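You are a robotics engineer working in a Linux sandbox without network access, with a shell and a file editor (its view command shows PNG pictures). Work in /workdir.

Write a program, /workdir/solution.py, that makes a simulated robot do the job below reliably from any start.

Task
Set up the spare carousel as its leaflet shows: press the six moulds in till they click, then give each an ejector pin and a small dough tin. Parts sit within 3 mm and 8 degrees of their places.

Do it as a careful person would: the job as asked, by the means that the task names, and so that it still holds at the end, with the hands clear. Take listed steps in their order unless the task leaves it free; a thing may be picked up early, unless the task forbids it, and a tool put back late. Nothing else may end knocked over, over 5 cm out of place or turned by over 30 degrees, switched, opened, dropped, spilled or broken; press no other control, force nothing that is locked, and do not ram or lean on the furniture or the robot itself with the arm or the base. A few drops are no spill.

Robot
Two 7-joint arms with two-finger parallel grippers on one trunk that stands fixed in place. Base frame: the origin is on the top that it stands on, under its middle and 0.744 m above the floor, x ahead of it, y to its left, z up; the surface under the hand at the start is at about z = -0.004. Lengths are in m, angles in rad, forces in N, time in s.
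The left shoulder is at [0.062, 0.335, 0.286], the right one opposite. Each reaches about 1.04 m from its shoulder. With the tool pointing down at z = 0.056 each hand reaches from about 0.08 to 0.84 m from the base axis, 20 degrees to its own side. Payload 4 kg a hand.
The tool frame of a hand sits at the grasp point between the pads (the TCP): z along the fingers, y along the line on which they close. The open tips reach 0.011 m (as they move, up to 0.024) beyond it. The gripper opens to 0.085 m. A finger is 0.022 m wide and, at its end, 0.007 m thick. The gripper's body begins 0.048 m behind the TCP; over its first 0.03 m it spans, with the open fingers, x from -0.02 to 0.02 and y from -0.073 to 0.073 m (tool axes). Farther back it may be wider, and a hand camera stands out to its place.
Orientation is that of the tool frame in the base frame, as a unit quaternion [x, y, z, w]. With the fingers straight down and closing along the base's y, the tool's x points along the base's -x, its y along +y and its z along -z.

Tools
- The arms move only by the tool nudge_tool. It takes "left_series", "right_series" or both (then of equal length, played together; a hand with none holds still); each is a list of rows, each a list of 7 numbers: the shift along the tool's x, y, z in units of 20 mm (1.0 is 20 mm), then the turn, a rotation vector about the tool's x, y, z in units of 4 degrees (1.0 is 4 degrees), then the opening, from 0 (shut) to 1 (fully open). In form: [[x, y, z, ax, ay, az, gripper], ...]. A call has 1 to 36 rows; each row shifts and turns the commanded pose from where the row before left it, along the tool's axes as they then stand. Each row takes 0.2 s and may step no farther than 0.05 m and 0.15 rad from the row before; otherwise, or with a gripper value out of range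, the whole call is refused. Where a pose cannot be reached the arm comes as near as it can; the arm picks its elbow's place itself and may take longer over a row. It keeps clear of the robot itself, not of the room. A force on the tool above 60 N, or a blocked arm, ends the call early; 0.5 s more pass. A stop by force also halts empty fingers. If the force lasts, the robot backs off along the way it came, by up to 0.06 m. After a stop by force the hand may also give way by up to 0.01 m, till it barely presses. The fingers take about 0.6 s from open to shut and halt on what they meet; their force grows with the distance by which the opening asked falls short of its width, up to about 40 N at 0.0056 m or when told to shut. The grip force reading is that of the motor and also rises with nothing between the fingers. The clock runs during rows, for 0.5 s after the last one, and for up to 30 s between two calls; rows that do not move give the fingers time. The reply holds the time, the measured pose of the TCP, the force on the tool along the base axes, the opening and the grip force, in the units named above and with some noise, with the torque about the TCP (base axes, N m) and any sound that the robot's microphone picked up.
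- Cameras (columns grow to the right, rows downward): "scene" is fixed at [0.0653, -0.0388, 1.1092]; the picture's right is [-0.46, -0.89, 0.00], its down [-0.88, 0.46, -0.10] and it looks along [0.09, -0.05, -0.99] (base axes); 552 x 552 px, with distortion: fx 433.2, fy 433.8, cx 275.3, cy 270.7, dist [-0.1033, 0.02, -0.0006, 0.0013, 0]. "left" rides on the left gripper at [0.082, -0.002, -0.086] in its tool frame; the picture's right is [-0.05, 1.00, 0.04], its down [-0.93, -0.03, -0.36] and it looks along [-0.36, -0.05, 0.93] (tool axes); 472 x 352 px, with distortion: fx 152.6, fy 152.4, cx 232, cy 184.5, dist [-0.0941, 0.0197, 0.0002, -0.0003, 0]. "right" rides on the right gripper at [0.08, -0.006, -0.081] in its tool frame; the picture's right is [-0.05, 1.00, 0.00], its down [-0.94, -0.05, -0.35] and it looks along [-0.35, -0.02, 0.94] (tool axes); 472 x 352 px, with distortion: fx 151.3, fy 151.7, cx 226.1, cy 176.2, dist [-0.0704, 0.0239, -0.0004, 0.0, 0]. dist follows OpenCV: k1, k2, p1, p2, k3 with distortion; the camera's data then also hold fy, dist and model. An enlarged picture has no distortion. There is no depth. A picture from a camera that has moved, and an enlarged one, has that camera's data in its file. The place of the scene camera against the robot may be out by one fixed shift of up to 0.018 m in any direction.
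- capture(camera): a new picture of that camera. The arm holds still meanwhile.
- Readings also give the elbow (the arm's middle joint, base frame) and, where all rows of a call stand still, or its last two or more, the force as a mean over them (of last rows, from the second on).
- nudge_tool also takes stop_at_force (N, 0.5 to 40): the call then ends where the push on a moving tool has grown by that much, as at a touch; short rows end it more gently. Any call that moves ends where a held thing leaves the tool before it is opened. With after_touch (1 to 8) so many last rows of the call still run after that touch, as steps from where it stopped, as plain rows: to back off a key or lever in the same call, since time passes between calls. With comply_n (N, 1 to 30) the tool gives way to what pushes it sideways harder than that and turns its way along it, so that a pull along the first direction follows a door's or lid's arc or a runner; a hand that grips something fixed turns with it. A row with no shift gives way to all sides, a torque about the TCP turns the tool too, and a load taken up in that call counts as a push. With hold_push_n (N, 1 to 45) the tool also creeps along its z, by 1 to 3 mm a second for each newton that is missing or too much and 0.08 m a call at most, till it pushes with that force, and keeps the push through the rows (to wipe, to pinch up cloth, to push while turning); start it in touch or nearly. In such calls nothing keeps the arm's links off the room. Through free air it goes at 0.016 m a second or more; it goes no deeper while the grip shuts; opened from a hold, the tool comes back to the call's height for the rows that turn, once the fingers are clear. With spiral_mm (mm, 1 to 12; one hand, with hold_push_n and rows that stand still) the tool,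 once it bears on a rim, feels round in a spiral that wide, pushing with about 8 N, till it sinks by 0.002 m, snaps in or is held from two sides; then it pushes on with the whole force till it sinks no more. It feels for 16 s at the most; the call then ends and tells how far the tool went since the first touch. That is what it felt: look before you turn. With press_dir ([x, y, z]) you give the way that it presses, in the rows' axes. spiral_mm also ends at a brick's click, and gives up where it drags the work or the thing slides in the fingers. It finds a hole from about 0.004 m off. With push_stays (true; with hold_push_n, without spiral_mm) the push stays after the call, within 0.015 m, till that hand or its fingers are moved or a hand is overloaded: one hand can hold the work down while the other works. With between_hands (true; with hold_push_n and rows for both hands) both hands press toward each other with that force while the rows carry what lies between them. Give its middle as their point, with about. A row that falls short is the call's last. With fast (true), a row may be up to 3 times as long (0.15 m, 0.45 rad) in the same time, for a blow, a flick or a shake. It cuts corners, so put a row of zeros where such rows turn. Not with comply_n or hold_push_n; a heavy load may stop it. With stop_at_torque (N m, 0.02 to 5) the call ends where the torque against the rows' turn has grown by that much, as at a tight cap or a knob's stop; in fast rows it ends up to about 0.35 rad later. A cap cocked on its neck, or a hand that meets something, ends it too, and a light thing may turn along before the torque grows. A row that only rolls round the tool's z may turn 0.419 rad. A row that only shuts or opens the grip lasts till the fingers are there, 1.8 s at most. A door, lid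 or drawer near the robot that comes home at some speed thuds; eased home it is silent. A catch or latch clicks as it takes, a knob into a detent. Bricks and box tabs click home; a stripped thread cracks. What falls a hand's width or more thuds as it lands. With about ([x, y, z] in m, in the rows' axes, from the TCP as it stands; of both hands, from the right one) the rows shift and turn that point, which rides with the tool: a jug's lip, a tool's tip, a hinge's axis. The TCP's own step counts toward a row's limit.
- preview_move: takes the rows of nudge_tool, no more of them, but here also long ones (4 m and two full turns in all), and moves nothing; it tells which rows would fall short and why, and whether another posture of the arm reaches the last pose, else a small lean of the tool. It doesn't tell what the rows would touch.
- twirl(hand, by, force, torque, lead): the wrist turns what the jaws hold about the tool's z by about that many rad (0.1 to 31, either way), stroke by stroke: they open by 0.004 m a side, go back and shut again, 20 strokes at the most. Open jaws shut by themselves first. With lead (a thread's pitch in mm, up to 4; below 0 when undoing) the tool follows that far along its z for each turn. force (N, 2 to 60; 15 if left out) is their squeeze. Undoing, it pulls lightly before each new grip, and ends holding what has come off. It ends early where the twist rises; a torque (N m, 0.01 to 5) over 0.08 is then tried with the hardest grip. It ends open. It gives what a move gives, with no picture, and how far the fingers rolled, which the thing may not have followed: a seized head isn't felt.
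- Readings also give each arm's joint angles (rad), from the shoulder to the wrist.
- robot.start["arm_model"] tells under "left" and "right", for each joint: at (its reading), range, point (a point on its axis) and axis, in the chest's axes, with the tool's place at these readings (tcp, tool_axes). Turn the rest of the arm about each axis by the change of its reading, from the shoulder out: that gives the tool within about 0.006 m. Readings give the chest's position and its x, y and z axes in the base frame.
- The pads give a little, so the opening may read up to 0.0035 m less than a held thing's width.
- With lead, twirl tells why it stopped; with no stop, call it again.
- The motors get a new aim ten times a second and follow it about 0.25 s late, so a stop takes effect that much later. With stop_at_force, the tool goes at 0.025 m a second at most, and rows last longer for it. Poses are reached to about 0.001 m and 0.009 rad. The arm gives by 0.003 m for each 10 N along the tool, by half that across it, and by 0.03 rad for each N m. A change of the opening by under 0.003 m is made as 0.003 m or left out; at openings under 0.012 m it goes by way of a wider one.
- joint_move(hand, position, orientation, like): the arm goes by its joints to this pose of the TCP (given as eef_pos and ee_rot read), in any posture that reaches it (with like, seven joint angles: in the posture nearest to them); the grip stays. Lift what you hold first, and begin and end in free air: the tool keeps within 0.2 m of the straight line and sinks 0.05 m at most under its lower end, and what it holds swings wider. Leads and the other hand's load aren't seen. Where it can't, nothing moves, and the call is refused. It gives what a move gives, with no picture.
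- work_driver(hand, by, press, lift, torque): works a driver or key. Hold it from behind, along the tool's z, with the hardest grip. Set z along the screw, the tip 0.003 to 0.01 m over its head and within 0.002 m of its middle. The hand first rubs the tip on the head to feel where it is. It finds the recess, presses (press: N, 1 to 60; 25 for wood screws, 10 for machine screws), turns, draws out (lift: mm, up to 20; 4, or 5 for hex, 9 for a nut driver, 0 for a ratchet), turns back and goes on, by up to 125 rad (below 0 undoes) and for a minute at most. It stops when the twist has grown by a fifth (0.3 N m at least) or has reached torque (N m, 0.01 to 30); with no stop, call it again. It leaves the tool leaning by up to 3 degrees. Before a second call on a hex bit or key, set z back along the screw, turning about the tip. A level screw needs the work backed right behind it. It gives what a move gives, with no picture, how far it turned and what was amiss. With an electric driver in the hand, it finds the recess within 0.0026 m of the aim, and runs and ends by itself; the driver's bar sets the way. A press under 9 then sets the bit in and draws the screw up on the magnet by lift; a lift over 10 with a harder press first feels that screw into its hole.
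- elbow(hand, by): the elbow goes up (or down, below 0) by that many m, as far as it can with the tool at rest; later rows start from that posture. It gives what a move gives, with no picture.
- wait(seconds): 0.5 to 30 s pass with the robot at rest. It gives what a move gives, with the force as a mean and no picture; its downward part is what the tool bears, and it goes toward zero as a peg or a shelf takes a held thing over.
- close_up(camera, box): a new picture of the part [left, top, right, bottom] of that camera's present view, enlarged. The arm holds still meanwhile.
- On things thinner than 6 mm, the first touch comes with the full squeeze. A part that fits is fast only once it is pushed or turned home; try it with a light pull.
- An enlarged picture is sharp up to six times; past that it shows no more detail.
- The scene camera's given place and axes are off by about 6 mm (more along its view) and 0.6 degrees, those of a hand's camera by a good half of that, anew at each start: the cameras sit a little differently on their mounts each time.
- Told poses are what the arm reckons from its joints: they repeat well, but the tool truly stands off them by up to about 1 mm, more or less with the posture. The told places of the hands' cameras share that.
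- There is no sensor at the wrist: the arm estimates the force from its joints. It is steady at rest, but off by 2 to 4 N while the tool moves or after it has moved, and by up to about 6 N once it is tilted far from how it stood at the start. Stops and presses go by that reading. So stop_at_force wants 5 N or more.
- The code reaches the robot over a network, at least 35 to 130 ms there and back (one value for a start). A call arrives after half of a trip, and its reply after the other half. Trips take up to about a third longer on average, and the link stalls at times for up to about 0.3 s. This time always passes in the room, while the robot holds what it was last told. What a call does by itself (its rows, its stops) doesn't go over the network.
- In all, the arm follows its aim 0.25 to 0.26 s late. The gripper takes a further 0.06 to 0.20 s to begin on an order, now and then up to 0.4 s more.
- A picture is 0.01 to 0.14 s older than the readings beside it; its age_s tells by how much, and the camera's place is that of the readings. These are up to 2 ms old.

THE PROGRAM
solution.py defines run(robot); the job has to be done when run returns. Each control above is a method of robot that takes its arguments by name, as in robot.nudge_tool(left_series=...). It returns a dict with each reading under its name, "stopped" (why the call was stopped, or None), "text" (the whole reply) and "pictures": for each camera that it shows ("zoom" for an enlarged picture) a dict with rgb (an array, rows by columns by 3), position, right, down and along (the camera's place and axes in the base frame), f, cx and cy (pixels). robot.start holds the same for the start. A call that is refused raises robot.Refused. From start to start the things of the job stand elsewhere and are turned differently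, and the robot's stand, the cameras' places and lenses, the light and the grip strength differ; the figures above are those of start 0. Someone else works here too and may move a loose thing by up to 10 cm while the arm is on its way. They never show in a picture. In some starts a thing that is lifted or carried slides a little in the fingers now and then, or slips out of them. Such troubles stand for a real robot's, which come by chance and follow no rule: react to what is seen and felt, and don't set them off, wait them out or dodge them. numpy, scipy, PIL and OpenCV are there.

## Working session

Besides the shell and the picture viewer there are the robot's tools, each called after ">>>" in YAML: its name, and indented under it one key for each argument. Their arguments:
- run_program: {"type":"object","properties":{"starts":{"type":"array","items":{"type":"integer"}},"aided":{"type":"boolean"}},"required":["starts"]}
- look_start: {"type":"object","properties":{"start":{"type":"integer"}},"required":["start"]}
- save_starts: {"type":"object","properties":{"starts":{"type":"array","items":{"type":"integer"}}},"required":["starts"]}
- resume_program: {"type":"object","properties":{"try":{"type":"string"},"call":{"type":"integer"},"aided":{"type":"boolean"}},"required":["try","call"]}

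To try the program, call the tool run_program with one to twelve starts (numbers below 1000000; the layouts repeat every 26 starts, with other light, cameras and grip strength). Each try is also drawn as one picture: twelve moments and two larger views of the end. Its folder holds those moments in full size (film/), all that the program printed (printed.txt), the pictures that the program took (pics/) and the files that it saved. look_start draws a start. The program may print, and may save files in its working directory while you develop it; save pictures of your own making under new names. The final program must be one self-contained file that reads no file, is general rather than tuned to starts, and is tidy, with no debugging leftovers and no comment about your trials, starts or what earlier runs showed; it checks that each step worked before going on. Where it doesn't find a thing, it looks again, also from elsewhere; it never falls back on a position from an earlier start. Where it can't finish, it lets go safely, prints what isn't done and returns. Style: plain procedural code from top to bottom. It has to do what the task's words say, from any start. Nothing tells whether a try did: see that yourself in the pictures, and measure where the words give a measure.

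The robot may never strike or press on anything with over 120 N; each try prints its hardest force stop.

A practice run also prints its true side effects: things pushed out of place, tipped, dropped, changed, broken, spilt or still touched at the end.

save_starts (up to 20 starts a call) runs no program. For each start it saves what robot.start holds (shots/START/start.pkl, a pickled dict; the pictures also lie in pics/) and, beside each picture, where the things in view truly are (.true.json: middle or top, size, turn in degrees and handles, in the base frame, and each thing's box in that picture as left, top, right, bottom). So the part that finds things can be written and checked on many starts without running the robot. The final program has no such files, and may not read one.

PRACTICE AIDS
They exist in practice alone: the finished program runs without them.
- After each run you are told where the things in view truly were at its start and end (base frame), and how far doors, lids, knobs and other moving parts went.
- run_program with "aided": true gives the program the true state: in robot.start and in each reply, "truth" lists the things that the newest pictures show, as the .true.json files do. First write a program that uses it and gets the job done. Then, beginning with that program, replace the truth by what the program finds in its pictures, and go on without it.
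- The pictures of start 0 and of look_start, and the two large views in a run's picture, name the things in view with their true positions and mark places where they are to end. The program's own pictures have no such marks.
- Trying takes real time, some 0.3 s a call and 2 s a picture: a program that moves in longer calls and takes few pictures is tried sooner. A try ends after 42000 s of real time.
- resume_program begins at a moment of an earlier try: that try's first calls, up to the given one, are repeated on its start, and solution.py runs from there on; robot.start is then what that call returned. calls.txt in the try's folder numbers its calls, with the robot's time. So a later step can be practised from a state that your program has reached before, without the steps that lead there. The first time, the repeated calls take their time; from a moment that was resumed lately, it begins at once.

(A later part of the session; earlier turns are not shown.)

```bash
cd /workdir && cat dev/p5_survey.py dev/p6_plan.py
```

```text
# ---------------------------------------------------------------- getting to know the bench

def raise_hands(job):
    """Bring both hands above all that stands on the bench, and in from the wall."""
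    for hand in SIDE:
        place, _ = tool_pose(job.now, hand)
        place[2] = SURVEY_HEIGHT
        slide(job, hand, place)
        slide(job, hand, place - max(apart(place, SHOULDER[hand]) - 0.42, 0) * level(bearing_of(hand, place)))


def stations(job, bearings):
    """Places high over the work from which to look: hand, bearing from its shoulder, and place."""
    for hand, degrees in product(("left", "right"), bearings):
        bearing = SIDE[hand] * np.radians(degrees)
        place = SHOULDER[hand] * [1, 1, 0] + 0.38 * level(bearing) + SURVEY_HEIGHT * UP
        if apart(place, job.middle) < 0.66:
            yield hand, bearing, place


def tiles(job, hand, bearing, place):
    """Two enlarged pictures of the bench under a station."""
    under = np.r_[place[:2], job.middle[2]]
    return [look(job, hand, around(under + out * level(bearing), 0.19)) for out in (-0.13, 0.2)]


def survey(job):
    """Pictures of the whole work place: sets of three for depth, and enlarged ones for the parts."""
    triples, enlarged = [], []
    for hand, bearing, place in stations(job, (60, 30, 0, -30, -60, -90, -120)):
        park(job, other_hand(hand))
        heading = bearing + SIDE[hand] * np.pi / 2
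        if travel(job, hand, place + 0.045 * level(bearing), pointing(heading)):
            enlarged += tiles(job, hand, bearing, place)
            outer = capture(job, hand)
            slide(job, hand, place)
            middle = capture(job, hand)
            slide(job, hand, place - 0.045 * level(heading))
            triples.append([middle, outer, capture(job, hand)])
    return triples, enlarged


def map_clutter(job, triples):
    """Columns for all that stands on the bench, and for the wall behind it."""
    columns = cloud_columns([raised_points(triple, bench_height(job)) for triple in triples])
    from_robot = apart(columns[:, None], np.array(TRUNK_COLUMNS)).min(1)
    wall = find_wall([triple[0] for triple in triples], [0.3, job.middle[1], bench_height(job)])
    job.clutter = np.vstack([columns[from_robot > 0.09], wall])


def clear_clutter(job, top, radius):
    """Drop the columns that only stand for a thing that is known by itself."""
    job.clutter = job.clutter[(apart(job.clutter, top) > radius + 0.022) | (job.clutter[:, 3] > top[2] + 0.03)]


def feel_disc(job, hand):
    """The height of the disc, by a light touch between its seats; None if that fails."""
    between = (job.seats + np.roll(job.seats, 1, 0)) / 2
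    spot = min(job.middle + 0.65 * (between - job.middle), key=lambda spot: abs(apart(spot, SHOULDER[hand]) - 0.4))
    axes = pointing(bearing_of(hand, spot) - 1.7)
    place = spot + tip_reach(0) * UP
    set_jaws(job, hand, 0)
    if not travel(job, hand, place + 0.04 * UP, axes):
        return None
    slide(job, hand, place + 0.018 * UP, axes, 0.005, stop_at_force=6)
    above = lower(job, hand, place - 0.02 * UP, axes, 5, 0.001) - 0.02
    rise(job, hand, 0.08)
    return spot[2] + above if abs(above) < 0.018 else None


def calibrate(job, hand):
    """Find how a hand's camera is mounted from views of the empty seats; the first hand also measures the disc."""
    sightings = []
    for height, turn, aside in ((0.22, 1.7, 0), (SURVEY_HEIGHT, 0.7, 0.12), (0.22, 0, 0),
                                (SURVEY_HEIGHT, -0.7, -0.12), (0.22, -1.7, 0)):
        picture = view_from_above(job, hand, job.middle, 0.135, height, turn, aside)
        pixels = sight_seats(picture, job.middle, 0.035) if picture else []
        if len(pixels) >= 3:
            sightings.append((picture, pixels))
    if len(sightings) < 3:
        return False
    if job.camera_error:
        job.camera_error[hand] = adjust_camera(sightings, job.middle[2], 0.0001)[0]
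        return True
    _, job.middle, turn, job.scale = adjust_camera(sightings, job.middle[2], 0.01)
    job.seats = seat_places(job.middle, turn, job.scale)
    clear_clutter(job, job.middle, DISC_RADIUS * job.scale)
    height = feel_disc(job, hand)
    if height is None:
        return False
    job.camera_error[hand], job.middle, turn, job.scale = adjust_camera(sightings, height, 0.0001)
    job.seats = seat_places(job.middle, turn, job.scale)
    return True


def remember(job, part):
    """Enter a part in the list of loose parts, unless it is only a detail of something else; True if it is entered."""
    middle = middle_of(part)
    near = [other for other in job.loose
            if apart(middle_of(other), middle) < 0.4 * (WIDTH[other.kind] + WIDTH[part.kind])]
    columns = np.vstack([job.clutter, TRUNK_COLUMNS])
    gaps = apart(columns, middle) - columns[:, 2]
    buried = np.sum((gaps < 0.009) & (columns[:, 3] > middle[2] + 0.045)) > 1 or gaps.min() < -0.004
    outdone = [other for other in near if other.kind not in (part.kind, "pin")
               and (part.kind == "pin" or other.share > part.share)]
    if buried or outdone or sum(apart(place, part.top) < 0.006 for place in job.missed) > 1:
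        return False
    job.loose = [other for other in job.loose if not any(other is old for old in near)] + [part]
    clear_clutter(job, part.top, WIDTH[part.kind] * job.scale / 2)
    return True


def behind_carousel(job, picture, point):
    """Whether the line of sight to a point passes through the carousel or the parts on it."""
    pixel = project(picture, point)
    return any(apart(on_level(picture, pixel, job.middle[2] + above)[0], job.middle) < share * DISC_RADIUS * job.scale
               for above, share in ((0, 1.0), (SEATED_TOP["mould"] * any(job.filled), 0.95)))


def notice(job, picture):
    """Remember the parts that a picture shows standing on the bench or the tray."""
    for kind in KINDS[min(job.filled):]:
        height = bench_height(job) + (HEIGHT[kind] + TRAY_TOP * (kind == "tin")) * job.scale
        for part in sorted(upright_parts(picture, kind, job.scale, height), key=lambda part: part.share):
            if not behind_carousel(job, picture, part.top):
                remember(job, part)


def shows_part(job, picture, kind, top, reach):
    """The upright part that a picture shows near a place; None if there is none."""
    top, share = fit_upright(picture, kind, job.scale, top, reach)
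    if share > (0.3 if kind == "pin" else 0.4) and right_colour(picture, kind, top, 1.8):
        return SimpleNamespace(kind=kind, top=top, axis=UP, share=share)
    return None


def settle(job, part):
    """Bring a part's pose into line with what it rests on; False if it is unlikely to rest at that height."""
    if part.axis[2] > 0.995:
        part.axis = UP
    lowest = part.top[2] - rest_height(part.kind, slant_of(part.axis)) * job.scale
    on_disc = apart(middle_of(part), job.middle) < DISC_RADIUS * job.scale and lowest > job.middle[2] - 0.015
    above = lowest - (job.middle[2] if on_disc else bench_height(job))
    if -0.007 < above < 0.004:
        part.top = part.top - above * UP
    if on_disc:
        return above < 0.035
    return -0.007 < above < (0.035 if part.share > 0.4 else 0.014)


def is_sure(part):
    return part.share > 0.45 or part.axis[2] < 1


def newcomers(job, kind, near, known):
    """The loose parts around a place that stand where none of the known parts did."""
    return [part for part in job.loose if part.kind == kind and is_sure(part) and apart(part.top, near) < 0.2
            and not any(apart(part.top, other.top) < 0.015 for other in known)]


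def find_fallen(job, kind, pics, near):
    """Remember the part, turned in any way, that some pictures of a place show besides all that is known."""
    views = [top_view(pic, level_grid(near, 0.24, 0.0009)) for pic in pics]
    fixed = [SimpleNamespace(kind=name, top=seated_top(job, name, seat), axis=UP)
             for seat in range(6) for name in KINDS[:job.filled[seat]] or ["seat"]]
    sure = [part for part in job.loose if is_sure(part)]
    for view in views:
        hide_edges(view, sure + fixed + [SimpleNamespace(kind="disc", top=job.middle, axis=UP)], job.scale)
    centres = level_grid(near + 0.015 * UP, 0.1, 0.1).reshape(-1, 3)
    over_disc = centres[apart(centres, job.middle) < DISC_RADIUS + 0.06] + DISC_TOP * UP
    for part in tumbled_parts(views, kind, job.scale, [*centres, *over_disc], near[2]):
        clear = all(apart(middle_of(other), middle_of(part)) > 0.02 for other in sure if other.kind == kind)
        on_tip = kind == "pin" and part.axis[2] > 0.8 and apart(job.seats, part.top).min() > 0.03
        if clear and not on_tip and convincing(pics, part, job.scale) and settle(job, part) and remember(job, part):
            break


def search(job, kind, near, known):
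    """Look at a place from three sides for a part that has been moved, or has fallen in any way."""
    hand = min(job.camera_error, key=lambda hand: abs(apart(near, SHOULDER[hand]) - 0.42) + 0.1 * (hand in job.parked))
    near = np.r_[near[:2], bench_height(job)]
    pics = list(filter(None, (view_from_above(job, hand, near, 0.15, 0.24, turn) for turn in (-1.6, 0, 1.6))))
    for picture in pics:
        notice(job, picture)
    for seat in waiting_seats(job, kind):
        parts = list(filter(None, (shows_part(job, pic, kind, seated_top(job, kind, seat), 0.002) for pic in pics)))
        if len(parts) > 1:
            remember(job, max(parts, key=lambda part: part.share))
    if len(pics) > 1 and not newcomers(job, kind, near, known):
        find_fallen(job, kind, pics, near)


def bare_spots(job, pictures):
    """Places among the moulds and pins where a picture shows nothing but the bench."""
    tops = np.reshape([part.top for part in job.loose if part.kind != "tin"], (-1, 3))
    return [spot for spot in level_grid([*job.middle[:2], bench_height(job)], 0.66, 0.06).reshape(-1, 3)
            if spot[0] > 0.08 and (apart(tops, spot) < 0.15).any()
            and any(in_view(pic, around(spot, 0.05)).all() and patch_look(pic, spot, 0.035)[1] < 0.04 for pic in pictures)]


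def explore(job):
    """Find the carousel, the things around it and the loose parts; False if the carousel isn't found."""
    job.middle, _ = find_disc([as_picture(picture) for picture in job.robot.start["pictures"].values()])
    raise_hands(job)
    triples, enlarged = survey(job)
    map_clutter(job, triples)
    for hand in sorted(SIDE, key=lambda hand: apart(job.middle, SHOULDER[hand])):
        if apart(job.middle, SHOULDER[hand]) < 0.78 and not calibrate(job, hand):
            calibrate(job, hand)
    for picture in enlarged:
        notice(job, correct(picture, job.camera_error.get(picture.hand, np.zeros(6))))
    job.bare = bare_spots(job, enlarged)
    return bool(job.camera_error)


# ---------------------------------------------------------------- choosing grips

def grip_on(job, kind, by_foot=False):
    width, depth, bite, squeeze = GRIPS[kind][by_foot]
    return SimpleNamespace(width=width * job.scale, depth=depth, bite=bite, squeeze=squeeze)


def grip_place(job, part, grip, axes):
    """Where the tool stands when it pinches a part; a low part is taken nearer to the fingers' lower corners."""
    pinch = part.top - grip.depth * part.axis
    room = rest_height(part.kind, slant_of(part.axis)) * job.scale - grip.depth * part.axis[2] - TIP_ROOM
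    corner = finger_corner(axes, grip.bite)
    back = np.clip(1 + room / np.minimum(corner[..., 2:], -1e-3), 0, 1)
    return pinch - back * corner - (tip_reach(grip.width) - grip.bite) * axes[..., 2]


def finger_corner(axes, reach):
    """The way to the fingers' lower corners from a point on the tool's axis, so far behind their tips."""
    return reach * axes[..., 2] - 0.011 * np.clip(10 * axes[..., 2:, 0], -1, 1) * axes[..., 0]


def hover_place(place, axes):
    """Where the tool stands to get a good view of a place at which it works."""
    return place - LIFT * axes[..., 2] - 0.012 * axes[..., 0] + 0.04 * axes[..., 2:, 0] ** 4 * UP


def pose_costs(hand, places, axes, opening, columns):
    """How tight and awkward it is to work at each of some poses; infinite where it can't be done."""
    joints, above, hover = (posture(hand, points, axes)
                            for points in (places, places + LIFT * UP, hover_place(places, axes)))
    usable = within_limits(np.array([joints, above, hover])).all(0) & (axes[:, 2, 2] < -0.3)
    usable &= np.ptp([joints[:, 4], above[:, 4], hover[:, 4]], axis=0) < 0.8
    costs = np.full(len(places), np.inf)
    if usable.any():
        joints = joints[usable]
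        tight = np.maximum(*(crowding(hand, rows, hand_spheres(opening), columns) for rows in (joints, hover[usable])))
        awkward = 0.02 * joints[:, 6] ** 2 + 0.1 * joints[:, 4] ** 2 + 4 * (joints[:, 3] - 2.42).clip(0)
        risky = (tight ** 2).sum(1) + 30 * (tight[:, FINGER_SPHERES:].max(1) - 0.6).clip(0)
        costs[usable] = np.where(collides(tight), np.inf, risky + awkward + 30 * (tight.max(1) - 1).clip(0))
    return costs


def is_fallen(job, part):
    return part.axis[2] < 0.97 or part.top[2] > job.middle[2] and apart(job.seats, part.top).min() > 0.004


def best_heading(job, hand, part, grip, lean):
    """Cost and tool axes of the roomiest way to hold a part where it is, with this lean against its axis."""
    tilt = Rotation.from_euler("ZY", [np.arctan2(part.axis[1], part.axis[0]), slant_of(part.axis)])
    axes = tilt.as_matrix() @ pointing(np.radians(np.arange(0, 360, 3 if is_fallen(job, part) else 10)), lean)
    places = grip_place(job, part, grip, axes)
    columns = obstacles(job, hand, posture(other_hand(hand), *parking_pose(job, other_hand(hand))), part.top)
    costs = pose_costs(hand, places, axes, grip.width + JAW_ROOM, columns) + 3 * abs(axes[:, 2, 1])
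    costs += 2.0 * sum((apart(places, place) < 0.02) & (np.abs(axes - turned).max((1, 2)) < 0.35)
                       for failed_hand, place, turned in job.failed if failed_hand == hand) ** 2
    return costs.min() + 0.2 * (hand in job.parked), axes[costs.argmin()]


def plan_seating(job, kind, parts):
    """The part, seat, hand and tool axes to go on with, so that the other parts find seats too; or None."""
    seats = waiting_seats(job, kind) if parts else []
    seated = [SimpleNamespace(kind=kind, top=seated_top(job, kind, seat), axis=UP) for seat in seats]
    costs, plans = np.full((len(parts), len(seats)), 100.0), {}
    grip = grip_on(job, kind)
    for lean, hand in product(LEANS, job.camera_error):
        takes, puts = ([best_heading(job, hand, part, grip, lean) for part in group] for group in (parts, seated))
        for row, column in np.ndindex(costs.shape):
            cost = takes[row][0] + puts[column][0] + 2 * lean ** 2 + 0.5 * abs(lean)
            if cost < costs[row, column] and parts[row].axis[2] >= -0.3:
                costs[row, column] = cost
                plans[row, column] = SimpleNamespace(hand=hand, part=parts[row], seat=seats[column], risk=takes[row][0],
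                                                     grip=grip, take_axes=takes[row][1], put_axes=puts[column][1])
    costs += np.reshape([4 * max(0.55 - part.share, 0) for part in parts], (-1, 1))
    pairs = [pair for pair in zip(*linear_sum_assignment(costs)) if pair in plans]
    return plans[min(pairs, key=lambda pair: costs[pair])] if pairs else None


def rest_costs(kind, slants):
    """How bad it is to set a part down at these slants: it should stay so, and be as upright as can be."""
    return 20 * (np.abs(slants[:, None] - RESTS[kind]) + 0.4 * RESTS[kind]).min(1)


def plan_turning(job, kind, parts):
    """The part, hand, grip and tool axes with which to lay a part down elsewhere, better turned; or None."""
    least, plan = 100, None
    for part, hand, lean in product(parts, job.camera_error, np.radians(np.arange(-180, 180, 10))):
        upturned = bool(part.axis[2] < -0.3)
        for by_foot in {upturned, upturned or kind == "pin" and bool(part.axis[2] < 0.7)}:
            grip = grip_on(job, kind, by_foot)
            risk, axes = best_heading(job, hand, part, grip, lean)
            cost = risk + rest_costs(kind, np.arccos(np.cos(BENCH_LEANS[1:-1] - lean))).min()
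            if cost < least and (not by_foot or np.cos(lean) < 0.2):
                least = cost
                plan = SimpleNamespace(hand=hand, part=part, seat=None, risk=risk, grip=grip, take_axes=axes)
    return plan


def choose(job, kind):
    """What to do next with a part of this kind, or None. Fallen parts come first, unless they are hard to get at."""
    fallen = [part for part in job.loose if part.kind == kind and is_fallen(job, part)]
    standing = [part for part in job.loose if part.kind == kind and not is_fallen(job, part)]
    plans = []
    for parts, planner in product((fallen, standing), (plan_seating, plan_turning)):
        plans += filter(None, [planner(job, kind, parts)])
        if plans and plans[-1].risk < 8:
            break
    return min(plans, key=lambda plan: plan.risk, default=None)


def resting_pose(job):
    """The tool's pose that lays the held part on a bare spot, with room to topple and to be taken again; or None."""
    held, columns = job.held, obstacles(job, job.held.hand, job.now[other_hand(job.held.hand) + "_joint angles"])
    axes = pointing(*np.array(list(product(np.arange(12) * np.pi / 6, BENCH_LEANS))).T)
    slanted = axes @ held.axis
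    unrest = rest_costs(held.kind, slant_of(slanted))
    tops = slanted * [1, 1, 0] * HEIGHT[held.kind] / 2 + np.outer(rest_height(held.kind, slant_of(slanted)), UP)
    again = pointing(np.arctan2(-slanted[:, 1], -slanted[:, 0]), LEAN_AGAIN[held.kind])
    raised, opening, poses = columns[columns[:, 3] > bench_height(job)], WIDTH[held.kind] * job.scale + JAW_ROOM, []
    for spot in job.bare:
        places = spot + tops * job.scale - axes @ held.top
        costs = unrest + pose_costs(held.hand, places + 0.004 * UP, axes, opening, columns)
        costs += pose_costs(held.hand, spot + 0.03 * UP + 0 * tops, again, opening, columns).clip(0, 12)
        for landing in (spot[None], spot - 0.06 * slanted):
            costs += 100 * (0.06 - (apart(landing[:, None], raised) - raised[:, 2]).min(1)).clip(0)
        poses += [pose for pose in zip(costs, places, axes) if pose[0] < np.inf]
    return min(poses, key=lambda pose: pose[0])[1:] if poses else None
```

```bash
cd /workdir && cat dev/p7_job.py dev/log.py
```

```text
# ---------------------------------------------------------------- taking

def look_again(job, hand, part, radius):
    """A loose part as a new picture shows it; None if it is no longer there."""
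    foot = part.top - part.axis * HEIGHT[part.kind] * job.scale * (part.axis[2] < 1)
    picture = look(job, hand, [around(part.top, radius), around(foot, 0.035)])
    notice(job, picture)
    job.loose = [other for other in job.loose if apart(other.top, part.top) > 0.018]
    if part.axis[2] == 1:
        found = shows_part(job, picture, part.kind, part.top, 0.018)
        if found and part.kind != "pin":
            found.top = fit_depth(picture, part.kind, job.scale, found.top)
    else:
        tops = level_grid(part.top, 0.012, 0.001).reshape(-1, 3)
        top, axis, share = fit_pose([picture], part.kind, job.scale, tops, part.axis)
        top = on_level(picture, project(picture, top), part.top[2])[0]
        found = SimpleNamespace(kind=part.kind, top=top, axis=axis, share=share) if share > 0.25 else None
    if found and remember(job, found):
        return found
    job.missed.append(part.top)
    return None


def approach(job, plan):
    """Bring the open hand over the part."""
    place = grip_place(job, plan.part, plan.grip, plan.take_axes)
    job.failed.append((plan.hand, place, plan.take_axes))
    park(job, other_hand(plan.hand))
    set_jaws(job, plan.hand, plan.grip.width + JAW_ROOM)
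    return travel(job, plan.hand, hover_place(place, plan.take_axes), plan.take_axes)


def has_room(job, hand, part, place, axes):
    columns = obstacles(job, hand, job.now[other_hand(hand) + "_joint angles"], part.top)
    joints = posture(hand, place + 0.002 * UP, axes)
    return not collides(crowding(hand, joints, hand_spheres(job.opening[hand]), columns) - 0.05)[0]


def still_held(job):
    if job.held and (job.now[job.held.hand + "_grasp_force"] < 6 or job.now[job.held.hand + "_opening"] < 0.003):
        job.held = None
    return job.held is not None


def pinch(job, hand, part, grip):
    """Shut the jaws on a part, and open them again unless they find its width."""
    set_jaws(job, hand, grip.width - grip.squeeze)
    if -0.0045 < job.now[hand + "_opening"] - grip.width < 0.003:
        here, turned = tool_pose(job.now, hand)
        beside = (part.top - grip.depth * part.axis - here) @ turned * [0, 1, 0]
        job.held = SimpleNamespace(hand=hand, kind=part.kind, top=(part.top - here) @ turned - beside,
                                   axis=part.axis @ turned)
    if still_held(job):
        job.failed.pop()
    else:
        set_jaws(job, hand, grip.width + JAW_ROOM)
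    job.loose = [other for other in job.loose if other is not part]


def lift(job, hand, part, place, axes):
    """Lift the hand from a grip; a part that reaches under the disc is drawn out first."""
    *middle, radius, top = part_column(job, part)
    under = DISC_RADIUS * job.scale + radius - apart(middle, job.middle)
    if job.held and under > 0 and top < job.middle[2]:
        place = place + under * unit(np.r_[middle - job.middle[:2], 0])
        slide(job, hand, place + 0.002 * UP, axes, 0.005)
    slide(job, hand, place + CARRY_HEIGHT * job.scale * UP, axes, 0.015)


def take(job, plan):
    """Go down to a part in two steps with a look before each, pinch it and lift it; True if it is in the fingers."""
    hand, part, axes = plan.hand, plan.part, plan.take_axes
    place = grip_place(job, part, plan.grip, axes)
    rim_on_ground = part.kind == "tin" and part.axis[2] < -0.3
    for radius, above in ((0.075, 0.035), (0.045, -0.003 * rim_on_ground)):
        part = look_again(job, hand, part, radius)
        if part is None:
            break
        askew = (part.axis @ axes[:, 1]) * np.cross(part.axis, axes[:, 1])
        axes = Rotation.from_rotvec(askew).as_matrix() @ axes
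        place = grip_place(job, part, plan.grip, axes)
        if not has_room(job, hand, part, place, axes):
            break
        slide(job, hand, place + (above + 0.018) * UP, axes, 0.01)
        if lower(job, hand, place + above * UP, axes, 6) > 0.004:
            break
    else:
        pinch(job, hand, part, plan.grip)
    lift(job, hand, plan.part, place, axes)
    return still_held(job)


# ---------------------------------------------------------------- placing

def aim(job, plan):
    """The tool's pose that seats the held part, from a picture of the part and of its place; None if that is hidden."""
    held = job.held
    here, turned = tool_pose(job.now, held.hand)
    under = "seat" if held.kind == "mould" else "mould"
    top, target = here + turned @ held.top, seated_top(job, under, plan.seat)
    picture = look(job, held.hand, [around(top, 0.035), around(target, 0.04)])
    top, axis, share = fit_held(picture, held.kind, job.scale, top, turned @ held.axis, turned)
    if share > 0.3:
        held.top, held.axis = (top - here) @ turned, axis @ turned
    target, share = fit_upright(picture, under, job.scale, target, 0.008)
    if share < 0.3:
        return None
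    job.seats[plan.seat, :2] = target[:2]
    tilt = np.cross(plan.put_axes @ held.axis, UP)
    axes = Rotation.from_rotvec(tilt * (np.linalg.norm(tilt) > 0.04)).as_matrix() @ plan.put_axes
    return seated_top(job, held.kind, plan.seat) - axes @ held.top, axes


def press(job, hand, force):
    """Push down harder step by step, yielding sideways, till there is a click, this force or a slide; ease off."""
    place, axes = tool_pose(job.now, hand)
    steps = []
    while not job.clicked and len(steps) < 30 and job.now[hand + "_eef_pos"][2] > place[2] - 0.007:
        felt = np.array(job.now[hand + "_wrist_force"])
        if np.linalg.norm(felt) > force:
            break
        steps.append(np.r_[(0.00015 * felt * [1, 1, 0] - 0.0025 * UP) @ axes, np.zeros(3)])
        if not nudge(job, hand, steps[-1:]):
            return
    if steps:
        nudge(job, hand, -np.array(steps[::-1]))


def insert_mould(job, hand, place, axes):
    """Feel the mould's spigot into its seat and press it down; True if it is in the seat."""
    if lower(job, hand, place, axes, 10, 0.002) > 0.0035 and still_held(job):
        nudge(job, hand, np.zeros((3, 6)), hold_push_n=12, spiral_mm=4, press_dir=(-UP @ axes).tolist())
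    if job.now[hand + "_eef_pos"][2] > place[2] + 0.0035 or not still_held(job):
        return False
    press(job, hand, 36)
    return True


def press_home(job, seat):
    """Press a mould that stands in its seat down with the finger tips on its floor."""
    floor = SimpleNamespace(kind="mould", top=seated_top(job, "mould", seat), axis=UP)
    choices = [(*best_heading(job, hand, floor, grip_on(job, "mould"), lean), hand, lean)
               for hand, lean in product(job.camera_error, LEANS)]
    _, axes, hand, _ = min(choices, key=lambda choice: choice[0] + 5 * abs(choice[3]))
    place = floor.top - MOULD_FLOOR * job.scale * UP - tip_reach(0) * axes[:, 2]
    park(job, other_hand(hand))
    set_jaws(job, hand, 0.0075)
    if travel(job, hand, place + 0.04 * UP, axes):
        lower(job, hand, place - 0.003 * UP, axes, 8, 0.003)
        press(job, hand, 52)
        rise(job, hand, 0.07)


def set_in(job, hand, place, axes, seat):
    """Lower a pin or a tin into its mould as far as the fingers can go; True if nothing was in the way."""
    corner = place + finger_corner(axes, tip_reach(job.now[hand + "_opening"]))
    short = max(seated_top(job, "mould", seat)[2] + TIP_ROOM - corner[2], 0)
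    return lower(job, hand, place + short * UP, axes, 5, 0.002) < 0.003


def is_seated(job, hand, kind, seat):
    """Whether a picture shows the part straight and at its depth in its place."""
    top = seated_top(job, kind, seat)
    part = shows_part(job, look(job, hand, around(top, 0.042)), kind, top, 0.005)
    return part is not None and apart(part.top, top) < (0.0035 if kind == "pin" else 0.0022)


def secure(job, hand, kind, seat):
    """Count a part that has clicked or is seen in its place; a mould that hasn't clicked is pressed first."""
    if not job.clicked and not is_seated(job, hand, kind, seat):
        return False
    if kind == "mould" and not job.clicked:
        press_home(job, seat)
        if not job.clicked:
            print("A mould was pressed down with full force, but no click was heard.")
    job.filled[seat] += 1
    job.loose = [part for part in job.loose if apart(part.top, job.seats[seat]) > 0.012]
    return True


def put(job, plan):
    """Bring the held part to its seat, leave it there and check it; True if it is seated."""
    hand, kind, axes = plan.hand, job.held.kind, plan.put_axes
    over = np.r_[job.seats[plan.seat, :2], bench_height(job) + (CARRY_HEIGHT + HEIGHT[kind]) * job.scale]
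    over -= axes @ job.held.top
    behind = over - (0.04 + 0.06 * axes[2, 0]) * unit(axes[:, 0] * [1, 1, 0])
    stand = behind if within_limits(posture(hand, behind, axes)) else over
    for _ in range(3):
        pose = travel(job, hand, stand, plan.put_axes) and still_held(job) and aim(job, plan)
        if not pose or not within_limits(posture(hand, *pose), 0.05):
            break
        place, axes = pose
        slide(job, hand, np.r_[place[:2], max(over[2], place[2] + ENTRY[kind] + 0.01)], axes, 0.015)
        if still_held(job) and slide(job, hand, place + ENTRY[kind] * UP, axes, 0.008) and still_held(job):
            if insert_mould(job, hand, place, axes) if kind == "mould" else set_in(job, hand, place, axes, plan.seat):
                set_jaws(job, hand, WIDTH[kind] * job.scale + JAW_ROOM)
        rise(job, hand, ENTRY[kind] + 0.025)
        if not still_held(job):
            slide(job, hand, hover_place(place, axes), axes)
            return secure(job, hand, kind, plan.seat)
    return False


def set_down(job, origin):
    """Lay the held part on a bare spot, or else back at the pose where it was taken, and let go of it."""
    hand, kind = job.held.hand, job.held.kind
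    for place, axes in filter(None, (resting_pose(job), origin)):
        if travel(job, hand, place + CARRY_HEIGHT * UP, axes) or not still_held(job):
            break
    if still_held(job):
        here, axes = tool_pose(job.now, hand)
        lower(job, hand, np.r_[here[:2], place[2] - 0.002], axes, 5)
    job.held = None
    set_jaws(job, hand, WIDTH[kind] * job.scale + 2 * JAW_ROOM)
    rise(job, hand, CARRY_HEIGHT)


# ---------------------------------------------------------------- the job

def carry_out(job, plan):
    """Seat a part or turn it over, and look for it if it has ended up anywhere but in a seat."""
    kind, hand = plan.part.kind, plan.hand
    others = [part for part in job.loose if part is not plan.part]
    job.clicked = False
    if not approach(job, plan):
        return
    for seat in waiting_seats(job, kind):
        if apart(plan.part.top, job.seats[seat]) < 0.004 and secure(job, hand, kind, seat):
            return
    if take(job, plan) and plan.seat is not None and put(job, plan):
        return
    if still_held(job):
        set_down(job, (grip_place(job, plan.part, plan.grip, plan.take_axes), plan.take_axes))
    here, _ = tool_pose(job.now, hand)
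    if not newcomers(job, kind, here, others):
        job.mishaps.append(here)
        search(job, kind, here, others)


def search_everywhere(job, kind):
    """Search the work place spot by spot, from where parts went missing, till there is something to do."""
    spots = [spot for spot in level_grid([0.3, job.middle[1], 0], 0.66, 0.22).reshape(-1, 3)
             if spot[0] > 0 and apart(spot, job.middle) < 0.7 and apart(spot, list(SHOULDER.values())).min() < 0.72]
    for spot in sorted(spots, key=lambda spot: apart(spot, job.mishaps or [job.middle]).min()):
        search(job, kind, spot, job.loose)
        plan = choose(job, kind)
        if plan:
            return plan
    return None


def fill(job, kind):
    """Give every seat its part of this kind; True if all have it."""
    for _ in range(30):
        plan = waiting_seats(job, kind) and (choose(job, kind) or search_everywhere(job, kind))
        if not plan:
            break
        carry_out(job, plan)
    return not waiting_seats(job, kind)


def run(robot):
    job = SimpleNamespace(robot=robot, now=robot.start, clicked=False, held=None, parked=set(), camera_error={},
                          opening=dict.fromkeys(SIDE, FULL_OPENING), scale=1.0, middle=None, seats=np.zeros((6, 3)),
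                          filled=[0] * 6, loose=[], clutter=np.zeros((0, 4)), bare=[], failed=[], missed=[],
                          mishaps=[])
    if not explore(job):
        print("Not done: the carousel wasn't found.")
        return
    for kind in KINDS:
        if not fill(job, kind):
            break
    for hand in SIDE:
        park(job, hand)
    for index, kind in enumerate(KINDS):
        lacking = sum(count <= index for count in job.filled)
        if lacking:
            print(f"Not done: {lacking} of the six seats lack their {kind}.")


# ---- dev logging
np.set_printoptions(precision=4, suppress=True, linewidth=200)
_command = command
_N = [0]
def command(job, control, **a):
    _N[0] += 1
    hand = a.get("hand") or ("left" if "left_series" in a else "right")
    rows = a.get(hand + "_series")
    what = "jm %s q %s" % (np.array(a["position"]), np.round(a["like"], 2)) if "like" in a else "nudge n%d d%s g%.1f %s" % (len(rows), np.round(np.sum(rows, 0)[:3] * 20, 1), rows[-1][6] * 85, {k: v for k, v in a.items() if "series" not in k and "dir" not in k} or "") if rows else str(a)
    try:
        ok = _command(job, control, **a)
    except job.robot.Refused as e:
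        print("  !! REFUSED", hand, what, e)
        raise
    r = job.now
    x = [l for l in r["text"].split("\n") if not l.startswith(("t:", "left_", "right_", "chest", "left joints", "right joints"))]
    x = [l[:18] + "..force" if "changed by as much" in l else l for l in x]
    print("   #%d %.0f %s %s -> %s F%s op %.1f/%.0f q3 %.2f %s" % (_N[0], r["t"], hand[0], what, np.array(r[hand + "_eef_pos"]), r[hand + "_wrist_force"], r[hand + "_opening"] * 1000, r[hand + "_grasp_force"], r[hand + "_joint angles"][2], x or ""))
    return ok
def _wrap(name, before=None, after=None):
    f = globals().get(name)
    def g(*a, **k):
        if before: before(*a, **k)
        r = f(*a, **k)
        if after: after(r, *a, **k)
        return r
    if f: globals()[name] = g
def _count(*a, **k): _N[0] += 1
def _loose(job): return " | ".join(k + " " + " ".join("%d,%d(%.2f%s)" % (p.top[0] * 1000, p.top[1] * 1000, p.share, "" if p.axis[2] > .97 else " ax%s" % np.round(p.axis, 2)) for p in job.loose if p.kind == k) for k in KINDS)
_S = {}
def _save(job):
    import pickle, copy
    _S[_N[0]] = copy.deepcopy({k: v for k, v in vars(job).items() if k not in ("robot", "now")} | {"now": {k: v for k, v in job.now.items() if k != "pictures"}})
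_wrap("capture", _count)
_wrap("look", _count, lambda r, job, *a: (print("   #%d look" % _N[0]), _save(job)))
_wrap("explore", None, lambda r, job: print("EXPLORED", r, job.middle, "scale %.4f" % job.scale, job.camera_error, "\nLOOSE", _loose(job)))
def _lean(axes, axis): return np.degrees(np.arctan2(axis @ axes[:, 0], -axis @ axes[:, 2]))
_T = [0]
def _tic(*a): _T[0] = __import__("time").time()
def _toc(): return "%.1fs" % (__import__("time").time() - _T[0])
_wrap("choose", _tic, lambda p, job, kind: (_save(job), print("PLAN #%d" % _N[0], kind, job.filled, *((p.hand, p.part.top, "" if p.part.axis[2] == 1 else np.round(p.part.axis, 2), "seat", p.seat, "tilt %.0f lean %.0f cost %.2f" % (_lean(p.take_axes, UP), _lean(p.take_axes, p.part.axis), p.risk)) if p else ("NONE", _loose(job))), _toc())))
_wrap("take", None, lambda r, job, *a: r or print("TAKE FAILED #%d" % _N[0], _loose(job)))
_wrap("put", lambda *a: _P.append(1), lambda r, job, *a: (_P.clear(), r or print("PUT FAILED #%d" % _N[0])))
_wrap("travel", None, lambda r, job, hand, place, axes: r or print("TRAVEL FAILED #%d" % _N[0], hand, place))
_wrap("look_again", None, lambda r, job, hand, part, *a: print("  AGAIN", *(("d", (r.top - part.top) * 1000, "" if r.axis[2] == 1 else np.round(r.axis, 2), "%.2f" % r.share) if r else ("GONE",))))
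_wrap("has_room", None, lambda r, *a: r or print("NO ROOM #%d" % _N[0]))
_wrap("search", lambda job, kind, *a: print("SEARCH #%d" % _N[0], kind, a[0]), lambda r, job, kind, *a: print("FOUND #%d" % _N[0], _loose(job).split(" | ")[KINDS.index(kind)]))
_wrap("tumbled_parts", _tic, lambda r, *a: print("  TUMBLED", _toc(), *("%.2f %s %s" % (p.share, np.round(p.top * 1000), np.round(p.axis, 2)) for p in r[:2])))
_wrap("fit_held", None, lambda r, pic, kind, scale, top, axis, T: print("AIM held d", (r[0] - top) @ T * 1000, "axis", axis @ T, r[1] @ T, "share %.2f" % r[2]))
_A = []
_wrap("aim", lambda job, plan: _A.append(job.seats[plan.seat].copy()), lambda r, job, plan: print("AIM target", (job.seats[plan.seat] - _A[-1]) * 1000) if r else print("NO TARGET #%d" % _N[0]))
_L = [None]
_wrap("fit_upright", None, lambda r, *a: _L.__setitem__(0, r))
_wrap("is_seated", None, lambda r, job, hand, kind, seat: print("SEATED" if r else "NOT SEATED #%d" % _N[0], kind, (_L[0][0] - seated_top(job, kind, seat)) * 1000, "%.2f" % _L[0][1]))
_wrap("press_home", None, lambda r, job, *a: print("HOME PRESS #%d" % _N[0], job.clicked))
_wrap("resting_pose", None, lambda r, job: print("REST #%d" % _N[0], *((r[0], "tilt %.0f" % _lean(r[1], UP), "axis", np.round(r[1] @ job.held.axis, 2)) if r else ("NONE",))))
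_fill = fill
def fill(job, kind):
    r = _fill(job, kind)
    if not r: print("STAGE FAILED", kind)
    return (r or GO_ON) and kind != STOP_AFTER
_P = []
_travel = travel
_R = []
def travel(job, hand, place, axes):
    """let go of parts on the way on purpose, to practise recovery"""
    if not _R: _R.append(np.random.default_rng(SEED + int(job.robot.start["pictures"]["left"]["f"] * 1000)))
    rng = _R[0]
    if job.held and _P and _P.pop() and rng.random() < DROP[job.held.kind] and abs(_lean(tool_pose(job.now, hand)[1], UP) - _lean(axes, UP)) < 20:
        here, turned = tool_pose(job.now, hand)
        d = unit((place - here) * [1, 1, 0]); u = rng.uniform(-0.3, 1)
        if u > 0: _travel(job, hand, here + max(u * np.linalg.norm(place - here) - 0.09, 0) * d, turned if u < 0.5 else axes)
        step = list(d * (u > 0) * 0.03 @ tool_pose(job.now, hand)[1] / 0.02) + [0, 0, 0]
        g = job.opening[hand] / FULL_OPENING; o = min((job.now[hand + "_opening"] + 0.008) / FULL_OPENING, 1)
        print("DROPPING #%d u %.2f" % (_N[0], u))
        command(job, job.robot.nudge_tool, **{hand + "_series": [[float(x) for x in r] for r in [step + [g], step + [g], step + [o], [0] * 6 + [o], [0] * 6 + [o]]]})
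        job.opening[hand] = o * FULL_OPENING
        return False
    return _travel(job, hand, place, axes)
_TRUTH = {}
_everywhere = search_everywhere
def search_everywhere(job, kind):
    """cut short in practice"""
    if not SHORT: return _everywhere(job, kind)
    for spot in (job.mishaps[-1:] + [job.middle]):
        search(job, kind, spot, job.loose)
        plan = choose(job, kind)
        if plan: return plan
SHORT = False
WEAK = 99
_press = press
def press(job, hand, force): return _press(job, hand, min(force, WEAK) if job.held else force)
GO_ON = True
STOP_AFTER = None
SEED = 0
DROP = {"mould": 0, "pin": 0, "tin": 0}
_run = run
def run(robot):
    import traceback, pickle
    class Proxy:
        def __getattr__(self, name):
            if name != "close_up": return getattr(robot, name)
            def close_up(**k):
                r = robot.close_up(**k); _TRUTH[_N[0]] = r.get("truth"); return r
            return close_up
    try:
        _run(Proxy())
    except Exception:
        traceback.print_exc(file=__import__("sys").stdout)
        print("CRASH")
    pickle.dump(_S, open("states.pkl", "wb"))
    pickle.dump(_TRUTH, open("truth.pkl", "wb"))
    print("END #%d" % _N[0])
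    print("=" * 1500)
```

>>> look_start:
  start: 7

```text
t: 0.0
left_eef_pos: [0.3759, -0.0046, 0.2615]
left_ee_rot: [0.001, 1.0, 0.001, 0.0]
left_wrist_force: [0.0, 0.0, 0.0]
left_torque: [0.0, 0.0, 0.0]
left_opening: 0.0851
left_grasp_force: 0.1
left_joint angles: [0.852, 0.396, 0.059, 1.506, -0.024, 1.239, 2.353]
left_elbow: [0.1711, 0.2111, 0.674]
right_eef_pos: [0.4339, -0.6144, 0.3227]
right_ee_rot: [0.0, 1.0, 0.0, 0.0]
right_wrist_force: [0.0, 0.0, 0.0]
right_torque: [0.0, 0.0, 0.0]
right_opening: 0.0851
right_grasp_force: 0.1
right_joint angles: [-0.328, 0.405, 0.508, 1.337, -0.194, 1.45, -2.316]
right_elbow: [0.2171, -0.3901, 0.671]
chest position: [0.0001, 0.0, 0.2857]
chest axes: [[1.0, -0.0002, 0.0], [0.0002, 1.0, 0.0], [0.0, 0.0, 1.0]]
pictures: runs/017_start7/pics/000_scene.png, runs/017_start7/pics/000_right.png, runs/017_start7/pics/000_left.png
```

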